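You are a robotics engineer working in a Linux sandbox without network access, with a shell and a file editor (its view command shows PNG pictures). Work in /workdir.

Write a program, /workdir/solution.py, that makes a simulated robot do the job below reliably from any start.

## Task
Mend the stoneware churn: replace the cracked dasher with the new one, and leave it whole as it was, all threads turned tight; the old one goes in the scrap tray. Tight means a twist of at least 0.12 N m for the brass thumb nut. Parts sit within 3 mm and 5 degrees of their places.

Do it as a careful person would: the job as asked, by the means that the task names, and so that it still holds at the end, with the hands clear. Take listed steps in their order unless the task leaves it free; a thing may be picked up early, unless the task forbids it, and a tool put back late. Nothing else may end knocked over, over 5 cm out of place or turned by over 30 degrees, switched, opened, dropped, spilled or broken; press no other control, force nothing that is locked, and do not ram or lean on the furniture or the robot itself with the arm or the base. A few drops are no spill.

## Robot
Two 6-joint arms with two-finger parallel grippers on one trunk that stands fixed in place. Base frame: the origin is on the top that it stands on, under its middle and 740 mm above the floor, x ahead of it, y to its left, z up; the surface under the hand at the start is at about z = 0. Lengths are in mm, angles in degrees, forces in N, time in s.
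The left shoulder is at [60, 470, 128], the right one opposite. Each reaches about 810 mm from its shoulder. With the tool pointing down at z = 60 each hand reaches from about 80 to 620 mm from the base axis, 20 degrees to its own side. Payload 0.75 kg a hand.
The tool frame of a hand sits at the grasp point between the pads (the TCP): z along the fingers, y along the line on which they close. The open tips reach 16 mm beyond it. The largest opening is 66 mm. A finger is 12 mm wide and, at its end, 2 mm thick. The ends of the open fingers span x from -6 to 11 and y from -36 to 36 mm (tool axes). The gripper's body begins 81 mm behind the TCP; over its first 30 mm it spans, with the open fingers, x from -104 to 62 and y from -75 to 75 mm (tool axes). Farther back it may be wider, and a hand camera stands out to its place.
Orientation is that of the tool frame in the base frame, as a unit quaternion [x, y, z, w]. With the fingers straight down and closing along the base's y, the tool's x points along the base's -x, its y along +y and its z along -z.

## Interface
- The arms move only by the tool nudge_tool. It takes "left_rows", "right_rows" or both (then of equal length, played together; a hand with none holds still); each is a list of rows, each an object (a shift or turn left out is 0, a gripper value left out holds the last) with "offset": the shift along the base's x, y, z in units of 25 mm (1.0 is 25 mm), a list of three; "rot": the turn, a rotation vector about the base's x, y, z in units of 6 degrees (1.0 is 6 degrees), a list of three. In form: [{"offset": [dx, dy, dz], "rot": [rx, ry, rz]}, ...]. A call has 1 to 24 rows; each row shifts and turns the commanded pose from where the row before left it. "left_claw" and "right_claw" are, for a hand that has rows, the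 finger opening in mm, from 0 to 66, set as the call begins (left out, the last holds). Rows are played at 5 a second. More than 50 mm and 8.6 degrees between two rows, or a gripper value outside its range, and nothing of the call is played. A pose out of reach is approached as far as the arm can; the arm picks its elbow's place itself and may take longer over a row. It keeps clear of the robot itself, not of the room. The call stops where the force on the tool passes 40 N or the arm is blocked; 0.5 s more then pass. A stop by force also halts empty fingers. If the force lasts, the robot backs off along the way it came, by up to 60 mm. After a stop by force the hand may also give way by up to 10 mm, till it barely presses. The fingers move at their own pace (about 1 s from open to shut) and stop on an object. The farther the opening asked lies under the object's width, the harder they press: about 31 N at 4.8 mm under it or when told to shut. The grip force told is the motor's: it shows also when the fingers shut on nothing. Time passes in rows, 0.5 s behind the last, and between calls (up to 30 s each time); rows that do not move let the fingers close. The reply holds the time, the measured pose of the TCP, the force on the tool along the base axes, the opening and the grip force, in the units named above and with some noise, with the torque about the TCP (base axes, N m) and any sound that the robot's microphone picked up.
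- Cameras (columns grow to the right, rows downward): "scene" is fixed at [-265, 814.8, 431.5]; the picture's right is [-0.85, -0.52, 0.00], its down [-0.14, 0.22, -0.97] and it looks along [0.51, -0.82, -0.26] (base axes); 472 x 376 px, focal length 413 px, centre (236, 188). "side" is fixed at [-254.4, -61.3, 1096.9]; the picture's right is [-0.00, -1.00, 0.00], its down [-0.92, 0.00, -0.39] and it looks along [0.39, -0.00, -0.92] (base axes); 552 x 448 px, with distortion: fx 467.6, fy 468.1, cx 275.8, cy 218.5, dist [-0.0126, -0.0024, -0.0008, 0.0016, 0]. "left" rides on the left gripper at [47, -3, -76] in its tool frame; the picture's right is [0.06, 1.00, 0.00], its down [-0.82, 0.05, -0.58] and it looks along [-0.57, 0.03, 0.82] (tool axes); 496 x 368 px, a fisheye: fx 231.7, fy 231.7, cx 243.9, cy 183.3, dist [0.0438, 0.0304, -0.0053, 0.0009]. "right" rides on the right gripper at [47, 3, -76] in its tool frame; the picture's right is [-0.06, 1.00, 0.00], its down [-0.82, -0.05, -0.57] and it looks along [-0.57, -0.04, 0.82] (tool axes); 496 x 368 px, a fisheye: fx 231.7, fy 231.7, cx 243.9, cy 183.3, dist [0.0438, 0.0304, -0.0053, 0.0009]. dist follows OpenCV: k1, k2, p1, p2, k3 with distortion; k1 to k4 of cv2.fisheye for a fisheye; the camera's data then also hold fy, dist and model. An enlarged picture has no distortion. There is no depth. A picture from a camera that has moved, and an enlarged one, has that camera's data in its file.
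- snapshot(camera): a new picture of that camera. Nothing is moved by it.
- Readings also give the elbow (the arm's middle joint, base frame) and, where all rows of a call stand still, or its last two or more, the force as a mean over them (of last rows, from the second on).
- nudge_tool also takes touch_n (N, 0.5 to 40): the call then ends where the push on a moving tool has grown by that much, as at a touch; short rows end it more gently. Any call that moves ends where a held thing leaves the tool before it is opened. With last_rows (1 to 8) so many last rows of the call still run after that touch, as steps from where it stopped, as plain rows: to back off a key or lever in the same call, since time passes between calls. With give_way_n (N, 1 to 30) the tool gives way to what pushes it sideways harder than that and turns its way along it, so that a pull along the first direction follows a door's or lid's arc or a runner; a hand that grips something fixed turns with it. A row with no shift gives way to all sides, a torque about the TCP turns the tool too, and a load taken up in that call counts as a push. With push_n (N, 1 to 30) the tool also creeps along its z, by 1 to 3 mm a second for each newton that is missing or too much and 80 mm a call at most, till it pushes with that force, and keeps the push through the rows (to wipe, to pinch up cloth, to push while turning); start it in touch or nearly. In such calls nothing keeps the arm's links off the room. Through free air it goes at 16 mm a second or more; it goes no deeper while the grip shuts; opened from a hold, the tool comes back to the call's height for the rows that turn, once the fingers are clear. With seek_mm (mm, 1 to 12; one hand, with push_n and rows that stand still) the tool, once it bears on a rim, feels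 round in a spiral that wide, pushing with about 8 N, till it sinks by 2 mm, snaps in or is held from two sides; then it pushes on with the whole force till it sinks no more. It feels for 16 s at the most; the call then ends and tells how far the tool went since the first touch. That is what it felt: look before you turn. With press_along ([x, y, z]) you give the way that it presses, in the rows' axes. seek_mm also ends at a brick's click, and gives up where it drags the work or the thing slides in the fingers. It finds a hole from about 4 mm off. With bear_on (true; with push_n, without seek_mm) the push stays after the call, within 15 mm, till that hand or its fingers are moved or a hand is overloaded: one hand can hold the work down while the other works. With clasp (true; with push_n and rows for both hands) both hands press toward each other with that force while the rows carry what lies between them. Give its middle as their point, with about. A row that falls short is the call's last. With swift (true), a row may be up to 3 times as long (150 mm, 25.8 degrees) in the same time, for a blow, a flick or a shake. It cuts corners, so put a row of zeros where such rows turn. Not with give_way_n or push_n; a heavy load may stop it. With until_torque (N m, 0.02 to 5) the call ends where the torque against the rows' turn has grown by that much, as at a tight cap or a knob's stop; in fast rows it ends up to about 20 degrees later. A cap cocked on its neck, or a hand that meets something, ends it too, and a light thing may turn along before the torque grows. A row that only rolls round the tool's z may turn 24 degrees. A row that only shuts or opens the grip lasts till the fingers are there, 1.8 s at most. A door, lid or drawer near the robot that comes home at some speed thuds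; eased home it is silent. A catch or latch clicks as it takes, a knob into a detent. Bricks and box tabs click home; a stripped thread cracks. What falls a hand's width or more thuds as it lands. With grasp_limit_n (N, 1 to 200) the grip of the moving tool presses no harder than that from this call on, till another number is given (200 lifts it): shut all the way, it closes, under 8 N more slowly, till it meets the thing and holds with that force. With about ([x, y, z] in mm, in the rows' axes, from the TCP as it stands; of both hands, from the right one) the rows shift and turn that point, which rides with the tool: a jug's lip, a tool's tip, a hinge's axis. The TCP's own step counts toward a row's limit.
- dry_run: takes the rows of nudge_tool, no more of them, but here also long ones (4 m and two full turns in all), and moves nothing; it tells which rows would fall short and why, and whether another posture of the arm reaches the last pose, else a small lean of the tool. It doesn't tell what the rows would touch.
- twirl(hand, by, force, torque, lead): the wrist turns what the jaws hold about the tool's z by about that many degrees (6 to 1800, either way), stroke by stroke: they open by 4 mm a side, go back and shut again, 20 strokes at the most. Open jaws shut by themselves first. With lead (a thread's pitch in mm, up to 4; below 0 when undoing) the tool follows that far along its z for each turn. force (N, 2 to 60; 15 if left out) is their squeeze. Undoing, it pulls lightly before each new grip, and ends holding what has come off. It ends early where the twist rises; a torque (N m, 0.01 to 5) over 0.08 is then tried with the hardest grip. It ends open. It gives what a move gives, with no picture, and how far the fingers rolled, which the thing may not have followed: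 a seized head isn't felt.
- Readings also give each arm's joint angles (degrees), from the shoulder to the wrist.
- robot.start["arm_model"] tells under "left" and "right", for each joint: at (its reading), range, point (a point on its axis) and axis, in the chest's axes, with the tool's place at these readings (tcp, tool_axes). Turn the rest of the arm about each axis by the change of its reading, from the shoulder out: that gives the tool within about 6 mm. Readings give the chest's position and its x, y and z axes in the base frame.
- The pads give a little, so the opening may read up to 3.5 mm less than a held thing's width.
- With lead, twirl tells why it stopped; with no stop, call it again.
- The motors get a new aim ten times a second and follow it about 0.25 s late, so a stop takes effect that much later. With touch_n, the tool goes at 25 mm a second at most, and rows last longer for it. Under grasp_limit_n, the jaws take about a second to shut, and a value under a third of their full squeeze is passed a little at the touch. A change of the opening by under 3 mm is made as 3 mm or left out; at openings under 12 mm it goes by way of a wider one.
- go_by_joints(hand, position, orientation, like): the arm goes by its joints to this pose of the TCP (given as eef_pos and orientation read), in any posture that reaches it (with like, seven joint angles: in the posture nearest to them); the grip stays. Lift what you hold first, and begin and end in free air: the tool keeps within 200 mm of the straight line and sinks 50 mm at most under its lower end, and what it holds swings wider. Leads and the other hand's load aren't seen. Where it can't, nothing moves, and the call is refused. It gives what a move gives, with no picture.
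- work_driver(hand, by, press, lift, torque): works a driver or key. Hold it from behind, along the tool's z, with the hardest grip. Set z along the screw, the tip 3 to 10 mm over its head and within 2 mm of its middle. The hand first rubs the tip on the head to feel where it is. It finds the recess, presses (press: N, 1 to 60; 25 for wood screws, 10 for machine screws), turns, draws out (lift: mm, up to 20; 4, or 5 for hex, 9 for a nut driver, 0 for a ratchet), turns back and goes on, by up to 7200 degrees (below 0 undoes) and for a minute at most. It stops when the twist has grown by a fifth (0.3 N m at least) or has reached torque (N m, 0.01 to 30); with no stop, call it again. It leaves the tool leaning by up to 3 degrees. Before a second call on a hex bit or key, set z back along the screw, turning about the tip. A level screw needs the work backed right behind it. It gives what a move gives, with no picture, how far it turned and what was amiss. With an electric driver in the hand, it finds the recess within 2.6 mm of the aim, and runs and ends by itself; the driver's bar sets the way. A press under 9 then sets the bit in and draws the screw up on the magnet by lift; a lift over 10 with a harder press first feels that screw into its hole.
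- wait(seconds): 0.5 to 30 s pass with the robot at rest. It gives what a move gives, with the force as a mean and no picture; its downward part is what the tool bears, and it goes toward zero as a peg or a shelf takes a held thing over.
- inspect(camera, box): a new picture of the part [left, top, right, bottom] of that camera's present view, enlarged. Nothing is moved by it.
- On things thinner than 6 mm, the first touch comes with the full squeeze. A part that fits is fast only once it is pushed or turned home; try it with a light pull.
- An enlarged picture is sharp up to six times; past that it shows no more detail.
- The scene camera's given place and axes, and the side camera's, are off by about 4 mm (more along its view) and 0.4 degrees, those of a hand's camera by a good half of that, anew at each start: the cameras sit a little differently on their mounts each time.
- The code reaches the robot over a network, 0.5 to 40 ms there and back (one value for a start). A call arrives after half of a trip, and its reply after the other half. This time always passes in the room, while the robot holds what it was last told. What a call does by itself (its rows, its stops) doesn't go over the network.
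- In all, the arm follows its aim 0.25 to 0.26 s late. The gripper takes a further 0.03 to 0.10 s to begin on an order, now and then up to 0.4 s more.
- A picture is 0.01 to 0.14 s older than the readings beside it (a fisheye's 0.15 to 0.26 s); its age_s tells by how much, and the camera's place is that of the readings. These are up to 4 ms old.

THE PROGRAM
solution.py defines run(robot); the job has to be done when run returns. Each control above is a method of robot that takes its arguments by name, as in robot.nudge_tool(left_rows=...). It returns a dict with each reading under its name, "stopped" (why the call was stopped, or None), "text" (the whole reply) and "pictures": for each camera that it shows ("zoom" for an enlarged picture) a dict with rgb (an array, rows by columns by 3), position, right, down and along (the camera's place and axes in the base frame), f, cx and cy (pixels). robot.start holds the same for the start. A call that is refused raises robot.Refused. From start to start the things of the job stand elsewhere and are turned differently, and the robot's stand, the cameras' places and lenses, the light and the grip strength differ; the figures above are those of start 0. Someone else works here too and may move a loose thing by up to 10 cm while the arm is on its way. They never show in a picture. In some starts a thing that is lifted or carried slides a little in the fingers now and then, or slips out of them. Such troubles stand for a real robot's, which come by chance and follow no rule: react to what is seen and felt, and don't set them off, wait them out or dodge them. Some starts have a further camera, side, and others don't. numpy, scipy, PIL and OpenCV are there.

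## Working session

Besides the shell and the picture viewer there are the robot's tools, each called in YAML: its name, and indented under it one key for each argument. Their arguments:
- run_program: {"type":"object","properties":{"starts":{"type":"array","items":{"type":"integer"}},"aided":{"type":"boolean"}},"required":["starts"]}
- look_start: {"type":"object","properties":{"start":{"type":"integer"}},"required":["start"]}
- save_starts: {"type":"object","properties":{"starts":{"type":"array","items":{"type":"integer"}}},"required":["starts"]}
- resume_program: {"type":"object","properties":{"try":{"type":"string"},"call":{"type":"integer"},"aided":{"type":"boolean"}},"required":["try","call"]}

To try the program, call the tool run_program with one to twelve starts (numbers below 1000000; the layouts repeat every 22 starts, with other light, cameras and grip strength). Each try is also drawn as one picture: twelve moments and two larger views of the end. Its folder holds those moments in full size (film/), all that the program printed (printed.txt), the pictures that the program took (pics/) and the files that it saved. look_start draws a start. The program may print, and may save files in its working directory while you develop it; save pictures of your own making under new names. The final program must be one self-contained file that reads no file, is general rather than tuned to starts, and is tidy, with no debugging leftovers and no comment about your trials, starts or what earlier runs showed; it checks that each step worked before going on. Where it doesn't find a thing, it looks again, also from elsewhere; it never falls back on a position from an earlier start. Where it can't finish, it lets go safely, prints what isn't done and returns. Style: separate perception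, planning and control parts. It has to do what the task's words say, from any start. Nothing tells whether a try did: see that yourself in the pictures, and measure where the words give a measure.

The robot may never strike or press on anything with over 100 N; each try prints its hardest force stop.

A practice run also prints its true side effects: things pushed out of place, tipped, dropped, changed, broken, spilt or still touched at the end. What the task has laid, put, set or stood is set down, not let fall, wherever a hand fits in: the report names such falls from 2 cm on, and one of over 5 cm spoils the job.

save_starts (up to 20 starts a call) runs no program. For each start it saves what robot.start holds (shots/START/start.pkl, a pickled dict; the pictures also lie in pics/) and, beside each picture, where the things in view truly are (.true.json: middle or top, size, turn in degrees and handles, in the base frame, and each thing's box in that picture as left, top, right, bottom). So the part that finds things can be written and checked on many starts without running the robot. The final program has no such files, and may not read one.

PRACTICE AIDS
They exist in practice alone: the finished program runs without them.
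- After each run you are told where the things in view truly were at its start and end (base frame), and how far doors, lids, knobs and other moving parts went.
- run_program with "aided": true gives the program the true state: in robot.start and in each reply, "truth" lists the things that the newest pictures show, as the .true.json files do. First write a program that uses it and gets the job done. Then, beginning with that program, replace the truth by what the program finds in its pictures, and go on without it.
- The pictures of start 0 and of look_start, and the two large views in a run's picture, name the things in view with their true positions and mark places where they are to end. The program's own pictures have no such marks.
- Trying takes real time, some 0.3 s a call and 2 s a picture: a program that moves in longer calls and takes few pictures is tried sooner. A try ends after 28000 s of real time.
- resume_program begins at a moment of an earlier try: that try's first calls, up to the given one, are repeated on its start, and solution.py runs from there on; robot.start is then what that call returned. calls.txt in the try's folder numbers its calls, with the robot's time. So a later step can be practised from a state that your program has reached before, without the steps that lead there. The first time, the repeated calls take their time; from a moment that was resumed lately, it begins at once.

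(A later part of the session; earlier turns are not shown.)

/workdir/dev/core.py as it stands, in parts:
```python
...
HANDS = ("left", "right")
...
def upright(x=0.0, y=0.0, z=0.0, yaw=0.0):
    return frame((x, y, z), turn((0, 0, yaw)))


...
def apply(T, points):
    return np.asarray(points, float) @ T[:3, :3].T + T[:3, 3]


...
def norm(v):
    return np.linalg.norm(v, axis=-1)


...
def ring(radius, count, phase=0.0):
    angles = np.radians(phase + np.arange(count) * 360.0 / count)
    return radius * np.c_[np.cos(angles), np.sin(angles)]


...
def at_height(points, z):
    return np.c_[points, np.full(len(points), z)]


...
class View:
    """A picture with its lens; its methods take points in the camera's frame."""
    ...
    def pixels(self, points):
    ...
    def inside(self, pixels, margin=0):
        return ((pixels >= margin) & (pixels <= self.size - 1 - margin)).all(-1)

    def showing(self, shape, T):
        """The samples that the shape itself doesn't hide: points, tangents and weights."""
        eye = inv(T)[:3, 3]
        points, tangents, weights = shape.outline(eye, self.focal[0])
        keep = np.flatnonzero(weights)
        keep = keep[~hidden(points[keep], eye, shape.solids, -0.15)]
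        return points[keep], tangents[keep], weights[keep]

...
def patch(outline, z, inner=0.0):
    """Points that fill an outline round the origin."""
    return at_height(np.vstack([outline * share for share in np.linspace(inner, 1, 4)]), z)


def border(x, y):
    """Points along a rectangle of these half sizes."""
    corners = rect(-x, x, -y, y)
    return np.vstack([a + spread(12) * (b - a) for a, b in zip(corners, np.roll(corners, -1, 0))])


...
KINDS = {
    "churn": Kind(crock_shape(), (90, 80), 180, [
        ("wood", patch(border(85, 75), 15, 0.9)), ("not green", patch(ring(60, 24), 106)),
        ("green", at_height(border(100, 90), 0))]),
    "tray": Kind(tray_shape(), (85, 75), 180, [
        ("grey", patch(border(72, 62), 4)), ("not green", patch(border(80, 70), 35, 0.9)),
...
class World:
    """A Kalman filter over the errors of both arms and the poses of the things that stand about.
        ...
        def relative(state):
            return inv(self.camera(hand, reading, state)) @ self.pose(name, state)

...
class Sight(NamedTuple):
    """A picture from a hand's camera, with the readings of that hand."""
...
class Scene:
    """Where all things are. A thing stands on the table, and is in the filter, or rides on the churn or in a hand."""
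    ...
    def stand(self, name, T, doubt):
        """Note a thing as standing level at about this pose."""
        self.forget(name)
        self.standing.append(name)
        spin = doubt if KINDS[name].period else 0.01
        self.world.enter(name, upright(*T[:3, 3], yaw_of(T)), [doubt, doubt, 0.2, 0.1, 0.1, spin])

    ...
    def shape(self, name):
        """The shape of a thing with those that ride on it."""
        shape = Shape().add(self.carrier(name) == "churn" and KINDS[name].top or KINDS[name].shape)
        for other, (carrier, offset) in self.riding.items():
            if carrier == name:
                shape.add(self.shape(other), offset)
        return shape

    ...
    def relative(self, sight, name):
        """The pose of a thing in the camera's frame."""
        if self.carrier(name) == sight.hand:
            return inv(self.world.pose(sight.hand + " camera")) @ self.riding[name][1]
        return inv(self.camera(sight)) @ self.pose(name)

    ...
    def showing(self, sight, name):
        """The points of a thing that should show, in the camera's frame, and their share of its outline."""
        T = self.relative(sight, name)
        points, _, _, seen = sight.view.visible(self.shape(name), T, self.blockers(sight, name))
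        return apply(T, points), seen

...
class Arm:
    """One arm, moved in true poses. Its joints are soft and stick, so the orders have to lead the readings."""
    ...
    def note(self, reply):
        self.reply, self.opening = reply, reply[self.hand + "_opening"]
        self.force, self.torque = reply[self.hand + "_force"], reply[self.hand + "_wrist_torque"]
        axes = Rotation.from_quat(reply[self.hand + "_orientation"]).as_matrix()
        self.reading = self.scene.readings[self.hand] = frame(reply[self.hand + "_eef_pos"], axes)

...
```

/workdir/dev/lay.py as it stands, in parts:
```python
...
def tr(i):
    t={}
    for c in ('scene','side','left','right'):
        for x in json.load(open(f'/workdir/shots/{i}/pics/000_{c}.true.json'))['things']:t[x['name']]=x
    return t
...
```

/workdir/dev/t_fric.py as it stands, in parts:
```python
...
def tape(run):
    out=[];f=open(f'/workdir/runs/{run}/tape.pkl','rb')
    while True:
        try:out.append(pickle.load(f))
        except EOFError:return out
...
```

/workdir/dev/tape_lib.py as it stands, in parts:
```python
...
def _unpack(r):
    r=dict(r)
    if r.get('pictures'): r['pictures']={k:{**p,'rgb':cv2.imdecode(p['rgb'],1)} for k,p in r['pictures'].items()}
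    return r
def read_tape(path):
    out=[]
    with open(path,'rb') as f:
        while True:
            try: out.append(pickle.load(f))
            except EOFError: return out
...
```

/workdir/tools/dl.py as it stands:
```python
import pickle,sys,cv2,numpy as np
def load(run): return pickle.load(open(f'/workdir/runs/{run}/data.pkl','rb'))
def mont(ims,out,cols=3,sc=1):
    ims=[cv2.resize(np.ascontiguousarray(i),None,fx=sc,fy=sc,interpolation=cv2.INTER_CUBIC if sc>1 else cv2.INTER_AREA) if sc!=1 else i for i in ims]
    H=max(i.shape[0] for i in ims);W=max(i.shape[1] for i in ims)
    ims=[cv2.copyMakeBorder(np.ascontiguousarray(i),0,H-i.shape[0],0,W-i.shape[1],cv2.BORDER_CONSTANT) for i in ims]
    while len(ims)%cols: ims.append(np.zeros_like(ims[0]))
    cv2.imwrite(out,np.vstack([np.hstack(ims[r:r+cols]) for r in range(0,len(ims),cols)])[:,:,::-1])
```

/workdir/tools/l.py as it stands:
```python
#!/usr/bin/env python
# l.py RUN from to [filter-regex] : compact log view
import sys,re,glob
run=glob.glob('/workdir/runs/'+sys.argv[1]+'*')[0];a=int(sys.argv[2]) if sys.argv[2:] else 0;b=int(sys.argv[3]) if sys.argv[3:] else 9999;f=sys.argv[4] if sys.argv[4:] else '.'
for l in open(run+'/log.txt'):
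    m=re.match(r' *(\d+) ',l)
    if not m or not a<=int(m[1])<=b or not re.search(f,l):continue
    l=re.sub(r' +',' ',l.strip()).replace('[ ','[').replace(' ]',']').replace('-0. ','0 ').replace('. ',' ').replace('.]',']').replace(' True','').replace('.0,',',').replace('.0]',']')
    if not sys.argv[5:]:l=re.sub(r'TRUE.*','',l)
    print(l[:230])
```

```bash
cd /workdir/dev; cat t_find.py t_fric.py tape_lib.py lay.py | head -120; cat ../tools/m.py; python ../tools/l.py 019_start2 0 40 '#|>' 1 | cut -c1-200; ls ../runs/019_start2 | head -20
```

```text
import sys,time,glob
from ba2 import *
from lay import tr
from tape_lib import *
def setup(run):
    tp=Tape(None,run);d=load(run)
    w=World(tp.start);arms={h:Arm(tp,w,h) for h in HANDS}
    sights=[Sight(r['hand'],r['reading'],r['op'],View(r['pic'])) for r in d]
    return w,Scene(w),sights
TN={'churn':'stoneware churn','tray':'scrap tray','new dasher':'new dasher','leaflet':'leaflet'}
if __name__=='__main__':
  runs=sorted(glob.glob('/workdir/runs/01[23]_start*'),key=lambda r:int(r.split('start')[1]))
  for run in runs:
    run=run.split('/')[-1];i=int(run.split('start')[1])
    if sys.argv[1:] and str(i) not in sys.argv[1:]:continue
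    w,sc,sights=setup(run);t=tr(i);t0=time.time()
    for n in('stud','lid','nut'):sc.ride(n,'churn',upright(z=KINDS[n].seat))
    o=''
    for n in('churn','leaflet','tray','new dasher'):
        if n=='churn': sc.stand(n,upright(2000,0),1)
        ok=sc.calibrate(sights) if n=='churn' else sc.find(sights,n);g=t.get(TN[n])
        o+=' | %s %s %s'%(n,np.round(np.r_[sc.pose(n)[:2,3]-g['centre'][:2],wrap(yaw_of(sc.pose(n))-g['yaw'],180)],1) if ok and g else ok and log6(sc.pose(n))[[0,1,5]].round(),''.join('%d'%min(9,f.match*10) if f.seen>.25 else '.' for f in [sc.observe(s,n) for s in sights]) if ok and n in('churn','new dasher') else '')
    pickle.dump((sc,sc.room),open(f'/workdir/dev/scenes/{i}.pkl','wb'))
    print(i,'%.1fs'%(time.time()-t0),o,flush=True)
import sys,pickle,numpy as np
from core import *
np.set_printoptions(precision=2,suppress=True,linewidth=200)
def tape(run):
    out=[];f=open(f'/workdir/runs/{run}/tape.pkl','rb')
    while True:
        try:out.append(pickle.load(f))
        except EOFError:return out
def taus(link,r,h):
    T=frame(r[h+'_eef_pos'],Rotation.from_quat(r[h+'_orientation']).as_matrix());P,A=link.joints(T)
    F,M=np.array(r[h+'_force']),np.array(r[h+'_wrist_torque'])
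    return np.array([a@(M+np.cross((T[:3,3]-p)/1000,F)) for p,a in zip(P,A)]),np.array([a@np.cross((T[:3,3]-p)/1000,UP) for p,a in zip(P,A)]),T
if __name__=='__main__':
    t=tape(sys.argv[1]);L={h:Linkage(t[0][2],h) for h in HANDS}
    for n,(name,kw,r) in enumerate(t):
        if name=='nudge_tool' and int(sys.argv[2])<=n<=int(sys.argv[3]):
            h='left' if 'left_rows' in kw else 'right';tau,j,T=taus(L[h],r,h)
            print(n,h[0],T[:3,3].round(1),tau,j[1:3],np.array(r[h+'_joint angles'])[[0,1,3,5]],r[h+'_force'])
import cv2,numpy as np
# ---- record / replay ----
import os,pickle,json
def _pack(r):
    r=dict(r)
    if r.get('pictures'): r['pictures']={k:{**p,'rgb':cv2.imencode('.png',np.ascontiguousarray(p['rgb']))[1]} for k,p in r['pictures'].items()}
    return r
def _unpack(r):
    r=dict(r)
    if r.get('pictures'): r['pictures']={k:{**p,'rgb':cv2.imdecode(p['rgb'],1)} for k,p in r['pictures'].items()}
    return r
def read_tape(path):
    out=[]
    with open(path,'rb') as f:
        while True:
            try: out.append(pickle.load(f))
            except EOFError: return out
class TapeEnd(BaseException): pass
class Tape:
    def __init__(s,robot,src=None,upto=None):
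        s.robot=robot;s.old=[];s.n=0
        s.Refused=getattr(robot,'Refused',KeyError)
        if robot is not None and os.path.exists('/workdir/dev/resume.txt') and robot.start.get('t',1)>0.5:
            src,upto=open('/workdir/dev/resume.txt').read().split();upto=int(upto)
        if src: s.old=read_tape(f'/workdir/runs/{src}/tape.pkl')[:None if upto is None else upto+1]
        s.f=open('tape.pkl','wb') if robot is not None else None
        s.start=_unpack(s.old[0][2]) if s.old else robot.start
        s.save('start',{},s.start)
    def save(s,name,kw,r):
        if s.f: pickle.dump((name,kw,_pack(r)),s.f);s.f.flush()
    def __getattr__(s,name):
        def call(**kw):
            s.n+=1
            if s.n<len(s.old):
                assert s.old[s.n][0]==name,(s.n,name,s.old[s.n][0])
                r=_unpack(s.old[s.n][2])
            elif s.robot is None: raise TapeEnd()
            else: r=getattr(s.robot,name)(**kw)
            s.save(name,kw,r)
            return r
        return call
from ba2 import *
import json
def tr(i):
    t={}
    for c in ('scene','side','left','right'):
        for x in json.load(open(f'/workdir/shots/{i}/pics/000_{c}.true.json'))['things']:t[x['name']]=x
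    return t
if __name__=='__main__':
  ims=[]
  X,Y=np.meshgrid(np.arange(700,-350,-3.5),np.arange(750,-750,-3.5),indexing='ij')
  def px(p):return (int((750-p[1])/3.5),int((700-p[0])/3.5))
  for i in range(22):
    s=pickle.load(open(f'/workdir/shots/{i}/start.pkl','rb'));v=View(s['pictures']['side'])
    uv=v.pixels(apply(inv(v.pose),np.stack([X,Y,0*X],-1)))
    im=cv2.remap(v.rgb,uv.astype(np.float32),None,cv2.INTER_LINEAR)
    for n,t in tr(i).items():
        if n in('stoneware churn','new dasher','scrap tray','leaflet'):
            P=apply(upright(*t['centre'][:2],0,t['yaw']),np.c_[rect(-.5,.5,-.5,.5)*t['size'][:2],np.zeros(4)])
            cv2.polylines(im,[np.array([px(p) for p in P])],True,(255,0,255),1)
    for h,sg in(('left',1),('right',-1)):
        cv2.circle(im,px((60,470*sg)),int(550/3.5),(0,255,255),1);cv2.circle(im,px(s[h+'_eef_pos']),3,(255,0,0),-1)
    cv2.circle(im,px((0,0)),3,(255,255,0),-1)
    cv2.putText(im,str(i),(4,22),0,.8,(255,255,0),2);ims.append(im)
    print(i,[(h,np.round(s[h+'_eef_pos']).tolist()) for h in HANDS],np.round(s['pictures']['scene']['position']))
  mont(ims[:12],'/workdir/view/a.png',4,1);mont(ims[12:],'/workdir/view/b.png',4,1)
import sys, cv2, numpy as np
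# usage: m.py out cols scale files...
out,cols,sc=sys.argv[1],int(sys.argv[2]),float(sys.argv[3])
ims=[]
for f in sys.argv[4:]:
    im=cv2.imread(f)
    im=cv2.resize(im,None,fx=sc,fy=sc,interpolation=cv2.INTER_AREA if sc<1 else cv2.INTER_CUBIC)
    cv2.putText(im,f.split('/')[-1][:-4],(4,16),0,0.5,(0,255,255),1)
    ims.append(im)
H=max(i.shape[0] for i in ims);W=max(i.shape[1] for i in ims)
ims=[cv2.copyMakeBorder(i,0,H-i.shape[0],0,W-i.shape[1],cv2.BORDER_CONSTANT) for i in ims]
while len(ims)%cols: ims.append(np.zeros_like(ims[0]))
cv2.imwrite(out,np.vstack([np.hstack(ims[r:r+cols]) for r in range(0,len(ims),cols)]))
0 > survey
2  l travel <[327.8 447 329.9]|175 t0.4> F [10 -2 7] Tz 0.06 op 66.0
5  r travel <[326.7 -445 329.5]|-175 t0.0> F [10 1 6] Tz -0.05 op 66.0
7  l travel <[184.6 289.2 329.6]|125 t10.3> F [4 -4 2] Tz 0.04 op 66.0
9  l travel <[3.2 258.5 329.3]|75 t10.1> F [-1 -7 4] Tz 0.01 op 66.0
11  l travel <[232.2 105.7 326.9]|115 t0.5> F [-7 12 -12] Tz 0.01 op 66.0
13  l travel <[329.4 446.2 329.8]|175 t0.1> F [8 -1 7] Tz 0.03 op 66.0
14  r travel <[186.6 -287.6 328.1]|-125 t10.3> F [6 6 4] Tz -0.03 op 66.0
16  r travel <[3.2 -257.2 327.9]|-75 t10.4> F [-1 7 4] Tz -0.01 op 66.0
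18  r travel <[228.8 -110.4 324.6]|-115 t1.0> F [-6 -12 -10] Tz 0.04 op 66.0
19 > search churn (<[190 30 0]|80 t0.0>,<[195 40 0]|0 t0.0>,<[180 50 0]|140 t0.0>,<[175 35 0]|50 t0.0>)
20  r travel <[329.6 -446.3 329.3]|-175 t0.0> F [9 2 7] Tz -0.02 op 66.0
21  l travel <[182.1 59.4 305.4]|107 t0.7> F [-4 16 -12] Tz 0.03 op 66.0
22 # observe churn m 0.85 s 0.98 <[187.9 70.4 -0]|-18 t0.0> d [0 0 0 0 0 0.1] TRUE(21) [184, 65] z[0, 153] yaw -19.0 tilt 0
22 # find churn m 0.85 s 0.98 <[187.9 70.4 -0]|-18 t0.0> TRUE(21) [184, 65] z[0, 153] yaw -19.0 tilt 0
22 > search churn (<[187.9 70.4 -0]|-18 t0.0>) right
23  l travel <[330.1 446.1 329.2]|175 t0.4> F [10 -3 7] Tz 0.01 op 66.0
24  r travel <[159.4 -50.2 306.2]|-103 t11.5> F [-3 -12 -8] Tz 0.04 op 66.0
25 # find churn False m 0.50 s 0.77 <[187.9 70.4 -0]|-18 t0.0> d [0 0 0 0 0 0] TRUE(24) [184, 65] z[0, 153] yaw -19.0 tilt 0
26  r travel <[67.7 -37.1 308.2]|-91 t11.6> F [0 -8 -8] Tz -0.01 op 66.0
27 # observe churn m 0.68 s 0.82 <[173.6 62.8 -0]|-19 t0.0> d [-5.2 -5.6 0 0 0 0.5] TRUE(26) [184, 65] z[0, 153] yaw -19.0 tilt 0
27 # find churn m 0.68 s 0.82 <[173.6 62.8 -0]|-19 t0.0> d [-11.3 -11.7 0 0 0 -1.1] TRUE(26) [184, 65] z[0, 153] yaw -19.0 tilt 0
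27 # colour leaflet <[485 120 0]|105 t0.0> TRUE(26) [489, 125] z[0, 265] yaw -78.0 tilt 0
27 # colour tray <[240 -350 0]|90 t0.0> TRUE(26) [246, -313] z[0, 35] yaw -87.0 tilt 0
27 > search tray (<[240 -350 0]|90 t0.0>,<[235 -325 0]|0 t0.0>,<[555 355 0]|0 t0.0>)
28  r travel <[243.9 -349.7 307.6]|-146 t4.4> F [6 5 5] Tz 0.02 op 66.0
29 # colour tray <[-60 45 0]|30 t0.0> TRUE(28) [246, -313] z[0, 35] yaw -87.0 tilt 0
29 > search new dasher (<[25 -265 0]|30 t0.0>,<[35 -295 0]|50 t0.0>,<[5 -290 0]|10 t0.0>,<[5 -240 0]|70 t0.0>)
30  r travel <[22.6 -254.2 310.8]|-80 t5.1> F [2 -3 -5] Tz 0.04 op 66.0
31 # find new dasher False m 0.38 s 0.77 TRUE(30) [31, -269] z[0, 111] yaw -153.0 tilt 0
32  r travel <[-59.4 -285.6 310.7]|-57 t5.1> F [0 2 1] Tz 0.00 op 66.0
33 # observe new dasher m 0.91 s 1.00 <[28.2 -273.1 0]|26 t0.0> d [0.3 -0.5 0 0 0 -0.4] TRUE(32) [31, -269] z[0, 111] yaw -153.0 tilt 0
33 # find new dasher m 0.91 s 1.00 <[28.2 -273.1 0]|26 t0.0> TRUE(32) [31, -269] z[0, 111] yaw -153.0 tilt 0
33 > get_to_know_churn
34  r travel <[329.1 -447.1 327.1]|-175 t0.3> F [-8 0 -7] Tz 0.00 op 66.0
35  l travel <[168.7 59.4 211.6]|175 t0.5> F [-3 12 -5] Tz -0.04 op 49.9
36 # observe churn m 0.81 s 0.89 <[172 60.1 -0]|-21 t0.0> d [1.3 1.3 0 0 0 -0.4] TRUE(35) [184, 65] z[0, 153] yaw -19.0 tilt 0
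36 # measure crank m 0.84 s 0.80 <[172.3 60.2 128.9]|-21 t2.6> d [0.3 0.2 0 0.3 2.6 -0.1] off <[0.3 0.2 129]|-0 t2.7> TRUE(35) [209, 56] z[126, 172] yaw -19.0 tilt 3
36 # measure lid m 0.83 s 0.70 <[171.9 60.2 100.2]|-21 t0.1> d [-0.1 0 0.3 0 -0.1 0] off <[-0.1 0 100.3]|-0 t0.1> TRUE(35) [184, 65] z[100, 128] yaw -19.0 tilt 0
36 # measure nut m 0.76 s 1.00 <[172 60.1 142.1]|-21 t0.1> d [0 0 0.2 0 0.1 0] off <[0 0 142.2]|-0 t0.1> TRUE(35) [184, 65] z[142, 154] yaw -19.0 tilt 0
37  l travel <[172 60.5 200.3]|106 t0.6> F [1 -3 4] Tz 0.00 op 49.9
38 # observe churn m 0.89 s 0.79 <[171.3 60.2 -0]|-21 t0.0> d [-0.7 -0.1 0 0 0 0.1] TRUE(37) [184, 65] z[0, 153] yaw -19.0 tilt 0
38 # measure crank m 0.87 s 0.52 <[171.4 60.3 129.1]|-21 t2.9> d [-0.2 -0.1 0.2 0.5 0.2 0.2] off <[0.1 0.1 129.2]|0 t3.0> TRUE(37) [209, 56] z[126, 172] yaw -19.0 tilt 3
38 # measure lid m 0.92 s 0.66 <[171.3 60.3 100.3]|-21 t0.0> d [0.1 0 0.1 0 0.1 -0] off <[-0.1 0 100.4]|0 t0.0> TRUE(37) [184, 65] z[100, 128] yaw -19.0 tilt 0
38 # measure nut m 0.80 s 1.00 <[171.3 60.2 142.2]|-21 t0.1> d [0 0 0.1 0.1 -0.1 -0] off <[0 0 142.3]|-0 t0.1> TRUE(37) [184, 65] z[142, 154] yaw -19.0 tilt 0
39  l travel <[170.7 60.5 201.7]|35 t0.5> F [-3 10 -6] Tz 0.02 op 49.9
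40 # observe churn m 0.87 s 0.88 <[171.1 60.5 -0]|-21 t0.0> d [-0.3 0.2 0 0 0 -0] TRUE(39) [184, 65] z[0, 153] yaw -19.0 tilt 0
40 # measure crank m 0.82 s 0.76 <[171 60.6 129.1]|-21 t2.7> d [-0.1 -0.1 -0.1 -0.4 -0.2 -0] off <[0 0 129.1]|0 t2.7> TRUE(39) [209, 56] z[126, 172] yaw -19.0 tilt 3
40 # measure lid m 0.88 s 0.62 <[171 60.6 100.2]|-21 t0.1> d [0 0 -0.1 0.1 0 0] off <[0 0.1 100.3]|0 t0.1> TRUE(39) [184, 65] z[100, 128] yaw -19.0 tilt 0
40 # measure nut m 0.85 s 1.00 <[171 60.6 142.1]|-21 t0.3> d [-0.1 0.1 -0.2 -0.2 -0.2 -0] off <[-0.1 0 142.1]|0 t0.2> TRUE(39) [184, 65] z[142, 154] yaw -19.0 tilt 0
40 > undo_nut
40 > take_hold left nut <[170.6 61 161.1]|-45 t0.0>
40 > regard left churn <[170.6 61 216.1]|-45 t0.0> 40
calls.txt
film
film.png
log.txt
pics
printed.txt
solution.py
tape.pkl
wall.txt
```

```bash
cd /workdir/dev; cat ba2.py | head -30; ls ../runs/012_start0 ../runs/012_start0/pics | head -40; cat ../runs/012_start0/calls.txt | cut -c1-100 | head -40; ls ../runs/019_start2/pics | head -20
```

```text
import sys;sys.path[:0]=['/workdir/tools','/workdir/dev']
from dl import *
from core import *
np.set_printoptions(precision=2,suppress=True,linewidth=220)
def draw(view,items,blockers=(),sc=2):
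    im=cv2.resize(view.rgb,None,fx=sc,fy=sc,interpolation=cv2.INTER_CUBIC)
    for shape,T in items:
        P,tg,w,_=view.visible(shape,T,blockers)
        if not len(P):continue
        uv,n=view.project(T,P,tg)
        off,st=view.edges_near(uv,n,2)
        for q,o,s in zip(uv,off,st):
            cv2.circle(im,tuple(np.round(((q+.5)*sc-.5)*8).astype(int)),12,(0,255,255) if abs(o)<1 and s>5 else (255,0,255),-1,cv2.LINE_AA,3)
    return im
def mkobs(d,idx,W,sig=(3,3,3,.4,.4,3),key=None):
    out=[]
    for i in idx:
        r=d[i];T=inv(r['cam'])@W
        out.append(dict(view=View(r['pic']),T=T,prior=T,sig=np.array(sig,float),block=finger_shadow(r['op']).placed(inv(r['mount'])),key=key,cam=r['cam']))
    return out
def bundle(obs,model,G,free,reaches=(6,5,4,3,3,2,2,2)):
    G=dict(G)
    for o in obs:o['T'],_,o['q']=o['view'].fit(model(G,o['key']),o['T'],np.diag(o['sig']**2),o['block'])
    for reach in reaches:
        Hs=np.eye(len(free))*.3;gs=np.zeros(len(free));cache={};allr=[]
        for o in obs:
            key=o['key']
            if key not in cache:cache[key]=(model(G,key),[model({**G,k:G[k]+.02},key) for k in free])
            m,ms=cache[key];v=o['view'];T=o['T'];eye=inv(T)[:3,3]
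            P,uv,n,w=v.visible(m,T,o['block']);A=m.outline(eye,v.focal[0])[0]
../runs/012_start0:
calls.txt
data.pkl
film
film.png
log.txt
pics
printed.txt
solution.py
tape.pkl

../runs/012_start0/pics:
000_left.json
000_left.png
000_right.json
000_right.png
000_scene.json
000_scene.png
000_side.json
000_side.png
002_left.json
002_left.png
004_right.json
004_right.png
007_left.json
007_left.png
009_left.json
009_left.png
012_left.json
012_left.png
016_right.json
016_right.png
018_right.json
018_right.png
021_right.json
021_right.png
1 1.7 s nudge_tool
2 1.7 s snapshot
3 3.1 s nudge_tool
4 3.1 s snapshot
5 6.9 s nudge_tool
6 6.9 s snapshot
7 10.1 s nudge_tool
8 10.2 s snapshot
9 12.5 s nudge_tool
10 12.6 s snapshot
11 14.7 s nudge_tool
12 18.5 s nudge_tool
13 18.5 s snapshot
14 21.7 s nudge_tool
15 21.7 s snapshot
16 24.1 s nudge_tool
17 24.1 s snapshot
18 26.3 s nudge_tool
000_left.json
000_left.png
000_right.json
000_right.png
000_scene.json
000_scene.png
000_side.json
000_side.png
004_left.json
004_left.png
007_right.json
007_right.png
010_left.json
010_left.png
012_left.json
012_left.png
015_left.json
015_left.png
019_right.json
019_right.png
```

```bash
cd /workdir/dev; cat > data.py <<'E'
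# all recorded whole pictures of the hands, as sights, for the first part of each run
import sys,glob,pickle
import core
from core import *
from tape_lib import read_tape,_unpack
from lay import tr
np.set_printoptions(precision=1,suppress=True,linewidth=220)
TN={'churn':'stoneware churn','tray':'scrap tray','new dasher':'new dasher','leaflet':'leaflet'}
class Fake:pass
def sights_of(run,upto=60):
    t=read_tape(f'/workdir/runs/{run}/tape.pkl');start=_unpack(t[0][2]);rb=Fake();rb.start=start
    sc=Scene(World(start));arms={h:Arm(rb,sc,None,h) for h in HANDS};out=[]
    for n,(name,kw,r) in enumerate(t[:upto]):
        if 'left_eef_pos' in r:
            for a in arms.values():a.note(r)
        if name=='snapshot' and kw['camera'] in HANDS:
            a=arms[kw['camera']];out.append(Sight(a.hand,a.reading,a.opening,View(_unpack(r)['pictures'][a.hand])))
    return sc,out
def runs(pat='01[23]'):return sorted((r.split('/')[-1] for r in glob.glob(f'/workdir/runs/{pat}_start*')),key=lambda r:int(r.split('start')[1]))
def truth(run,name):
    g=tr(int(run.split('start')[1]))[TN[name]];return upright(*g['centre'][:2],0,g['yaw'])
def crop(view,uv,size=200):
    lo,hi=uv.min(0),uv.max(0);c=(lo+hi)/2;h=(hi-lo).max()/2+15
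    M=np.array([[1,0,h-c[0]],[0,1,h-c[1]]])*size/(2*h);return cv2.warpAffine(view.rgb,M,(size,size),flags=cv2.INTER_CUBIC),M
def mont(ims,path,cols):
    ims=list(ims)
    while len(ims)%cols:ims.append(np.zeros_like(ims[0]))
    cv2.imwrite(path,np.vstack([np.hstack(ims[r:r+cols]) for r in range(0,len(ims),cols)])[:,:,::-1])
E
cat > t_tray.py <<'E'
from data import *
ims=[]
for run in runs()+runs('019'):
    sc,S=sights_of(run,30);T=truth(run,'tray');sc.stand('tray',T,5)
    best=max(S,key=lambda s:sc.showing(s,'tray')[1]-norm(sc.relative(s,'tray')[:3,3])/1000)
    uv=best.view.pixels(apply(sc.relative(best,'tray'),KINDS['tray'].shape.edges[:,:3]));im,M=crop(best.view,uv,260);cv2.putText(im,run[9:],(3,16),0,.6,(255,255,0),2);ims.append(im)
mont(ims,'/workdir/view/a.png',6)
E
python t_tray.py
```

```text
Traceback (most recent call last):
  File "/workdir/dev/t_tray.py", line 4, in <module>
    sc,S=sights_of(run,30);T=truth(run,'tray');sc.stand('tray',T,5)
                             ~~~~~^^^^^^^^^^^^
  File "/workdir/dev/data.py", line 21, in truth
    g=tr(int(run.split('start')[1]))[TN[name]];return upright(*g['centre'][:2],0,g['yaw'])
      ~~~~~~~~~~~~~~~~~~~~~~~~~~~~~~^^^^^^^^^^
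KeyError: 'scrap tray'
```

View /workdir/view/a.png

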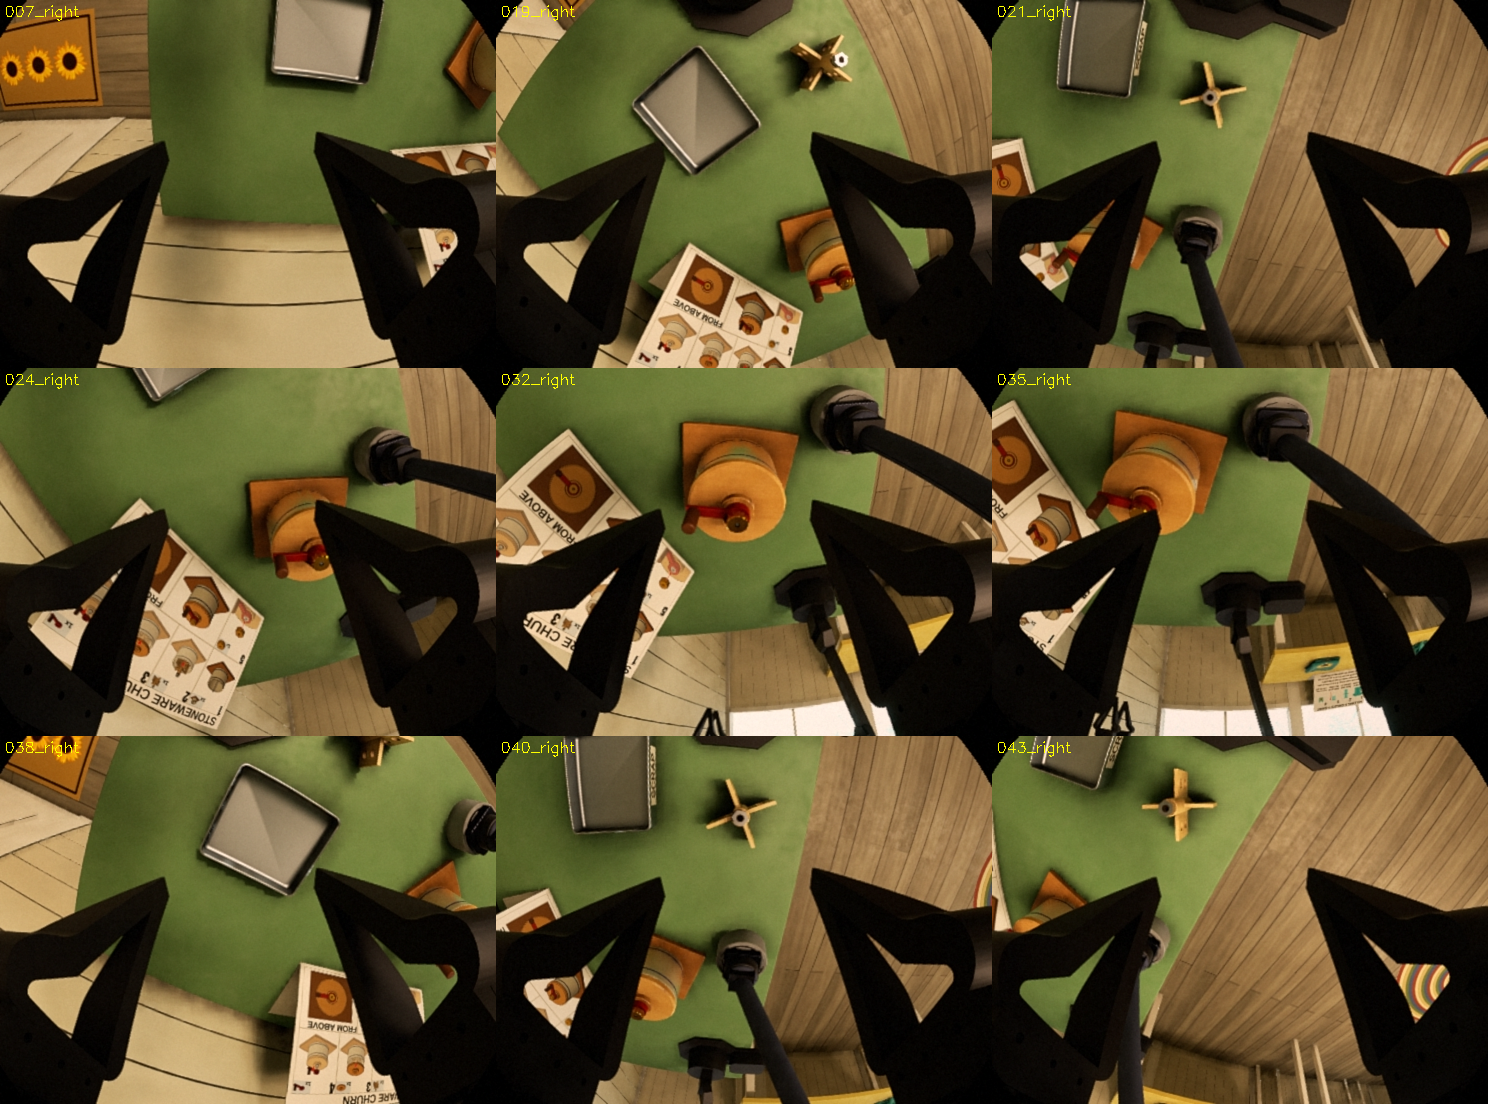

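```bash
cd /workdir/dev; python - <<'E'
import re
s=open('data.py').read()
s=s.replace("""    g=tr(int(run.split('start')[1]))[TN[name]];return""","""    g=tr(int(run.split('start')[1])).get(TN[name])
    if not g:
        for _,_,r in read_tape(f'/workdir/runs/{run}/tape.pkl'):
            g=g or next((t for t in r.get('truth') or [] if t['name']==TN[name]),None)
    return""")
open('data.py','w').write(s)
E
python t_tray.py
```

```text
(no output)
```

View /workdir/view/a.png

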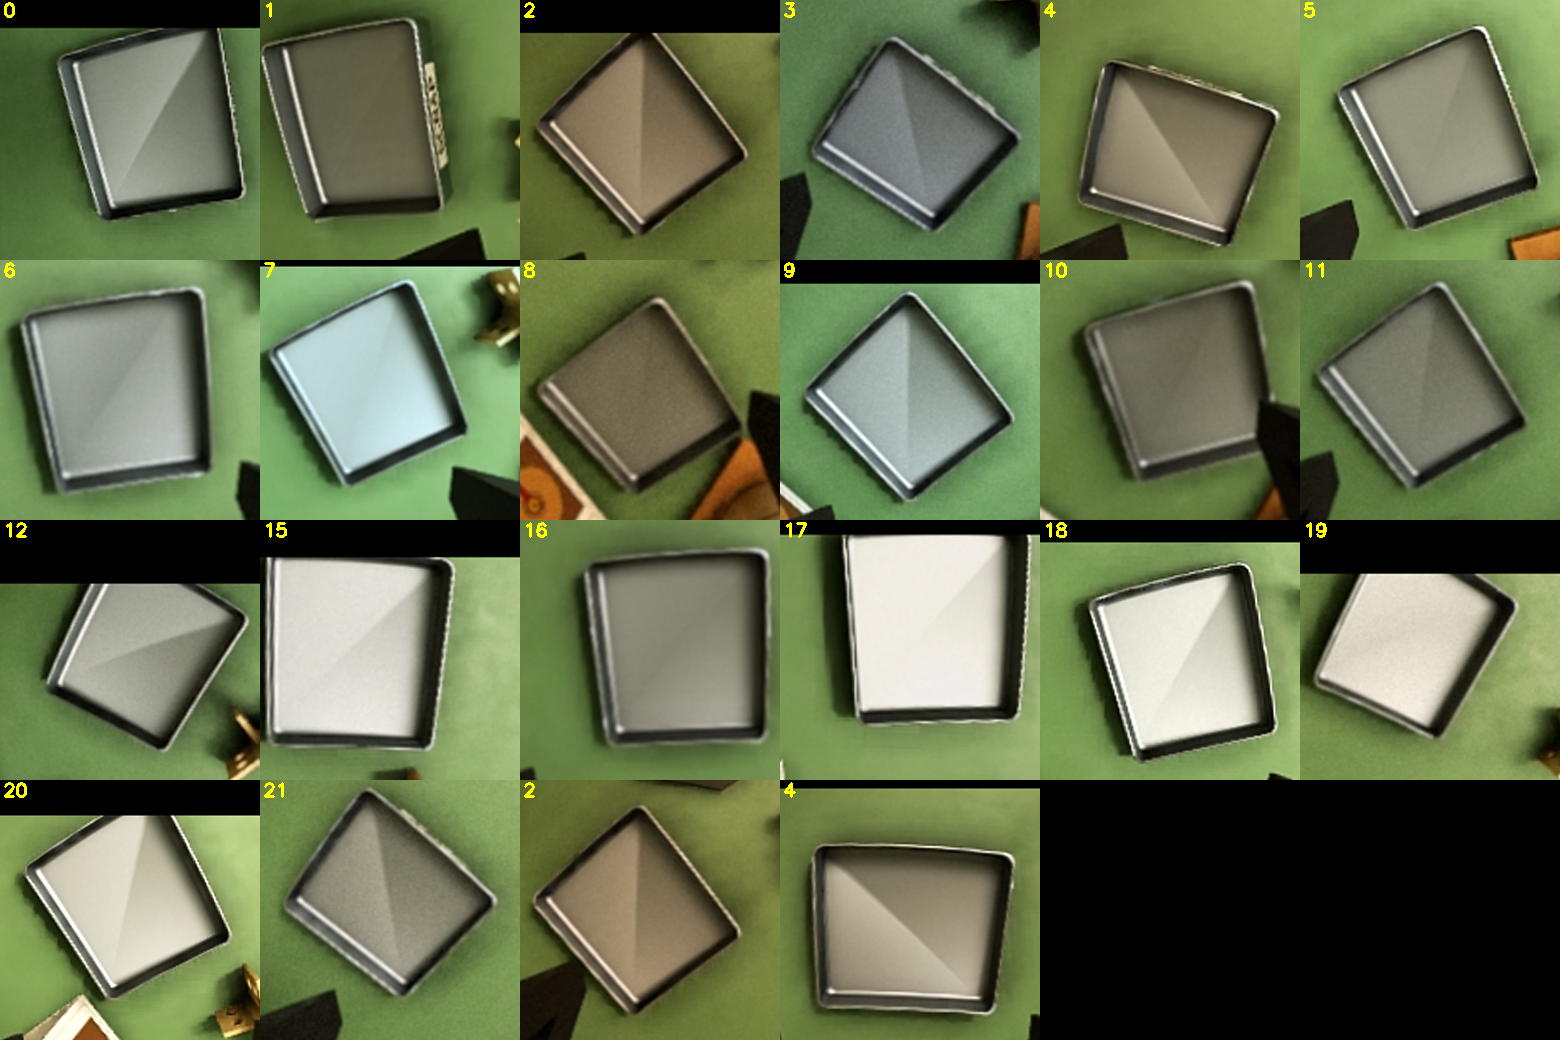

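```bash
cd /workdir/dev; cat > t_wb.py <<'E'
from data import *
for run in runs()+runs('019'):
    sc,S=sights_of(run,30);T=truth(run,'tray');sc.stand('tray',T,5);C=truth(run,'churn');sc.stand('churn',C,5)
    o=''
    for h in HANDS:
        G=[]
        for s in S:
            if s.hand!=h:continue
            hue,sat,val=cv2.split(cv2.cvtColor(s.view.smooth/255,cv2.COLOR_RGB2HSV));m=(55<hue)&(hue<170)&(sat>.2)&(val>.15)
            px=s.view.smooth[m];G.append(np.median(px/px[:,1:2],0))
        G=np.array(G);o+=' %s g %s sd %s'%(h[0],np.round(100*G.mean(0)[[0,2]]),np.round(100*G.std(0)[[0,2]],1))
    best=max(S,key=lambda s:sc.showing(s,'tray')[1]-norm(sc.relative(s,'tray')[:3,3])/1000)
    def col(s,name,P):
        uv=s.view.pixels(apply(sc.relative(s,name),P));uv=uv[s.view.inside(uv)].astype(int);c=np.median(s.view.smooth[uv[:,1],uv[:,0]],0)
        hue,sat,val=cv2.split(cv2.cvtColor(s.view.smooth/255,cv2.COLOR_RGB2HSV));m=(55<hue)&(hue<170)&(sat>.2)&(val>.15)
        px=s.view.smooth[m];g=np.median(px/px[:,1:2],0);c=c*np.array([.73,1,.53])/g
        return cv2.cvtColor(np.float32(c/255)[None,None],cv2.COLOR_RGB2HSV)[0,0]*(1,100,100)
    b2=max(S,key=lambda s:sc.showing(s,'churn')[1]-norm(sc.relative(s,'churn')[:3,3])/1000)
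    print(run[9:],o,'tray',col(best,'tray',patch(border(40,30),4)).round(),'lid',col(b2,'churn',at_height(ring(45,20),118)).round())
E
python t_wb.py
```

```text
0  l g [76. 51.] sd [1. 2.] r g [74. 53.] sd [0.2 0.2] tray [95.  9. 63.] lid [39. 61. 72.]
1  l g [75. 52.] sd [0.4 1.2] r g [79. 50.] sd [0.6 1.5] tray [76. 26. 38.] lid [42. 63. 58.]
2  l g [83. 48.] sd [0.7 0.8] r g [89. 44.] sd [0.3 1.2] tray [96.  9. 43.] lid [36. 71. 62.]
3  l g [73. 63.] sd [0.3 1.4] r g [74. 62.] sd [0.3 1.1] tray [87. 15. 51.] lid [37. 67. 77.]
4  l g [82. 51.] sd [0.6 0.6] r g [84. 50.] sd [0.5 1.5] tray [86. 17. 46.] lid [41. 65. 70.]
5  l g [78. 56.] sd [0.9 0.9] r g [79. 54.] sd [0.9 1.8] tray [88. 18. 59.] lid [44. 65. 77.]
6  l g [77. 60.] sd [2.2 2.5] r g [77. 60.] sd [0.7 1.2] tray [93. 16. 65.] lid [52. 62. 72.]
7  l g [82. 55.] sd [1.3 1.3] r g [72. 62.] sd [2.6 2.2] tray [107.  13.  86.] lid [50. 57. 70.]
8  l g [79. 48.] sd [0.2 1.1] r g [86. 44.] sd [0.3 1.5] tray [95. 13. 40.] lid [38. 65. 70.]
9  l g [74. 58.] sd [0.2 1.1] r g [71. 61.] sd [0.8 1.2] tray [84. 15. 65.] lid [41. 63. 86.]
10  l g [83. 51.] sd [0.2 0.8] r g [80. 50.] sd [0.2 1.2] tray [90. 15. 41.] lid [38. 69. 74.]
11  l g [76. 54.] sd [1.  1.3] r g [77. 53.] sd [0.6 1.6] tray [89. 16. 48.] lid [40. 72. 66.]
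12  l g [79. 57.] sd [1.1 1.7] r g [77. 57.] sd [0.3 0.7] tray [91. 17. 67.] lid [45. 63. 82.]
15  l g [82. 60.] sd [1.5 2.3] r g [78. 60.] sd [1.3 2.1] tray [108.  11.  83.] lid [54. 58. 89.]
16  l g [81. 53.] sd [1.  1.2] r g [79. 53.] sd [0.6 1.2] tray [90. 13. 52.] lid [48. 61. 89.]
17  l g [84. 60.] sd [2.  3.1] r g [82. 61.] sd [0.9 1.5] tray [126.   8.  92.] lid [50. 58. 84.]
18  l g [82. 57.] sd [1.6 2.2] r g [81. 56.] sd [0.7 1. ] tray [123.   8.  93.] lid [53. 58. 82.]
19  l g [85. 56.] sd [1.4 2.4] r g [83. 56.] sd [0.5 1.1] tray [148.   9.  87.] lid [50. 58. 83.]
20  l g [79. 53.] sd [1.4 1.8] r g [82. 53.] sd [1.2 2.2] tray [127.   9.  83.] lid [47. 54. 70.]
21  l g [84. 53.] sd [1. 1.] r g [80. 53.] sd [0.4 1.4] tray [86. 15. 58.] lid [42. 64. 66.]
2  l g [83. 48.] sd [0.5 0.8] r g [89. 44.] sd [0.5 0.9] tray [93. 10. 45.] lid [39. 71. 67.]
4  l g [82. 51.] sd [0.6 0.5] r g [84. 50.] sd [0.6 1.3] tray [97. 12. 52.] lid [42. 66. 76.]
```

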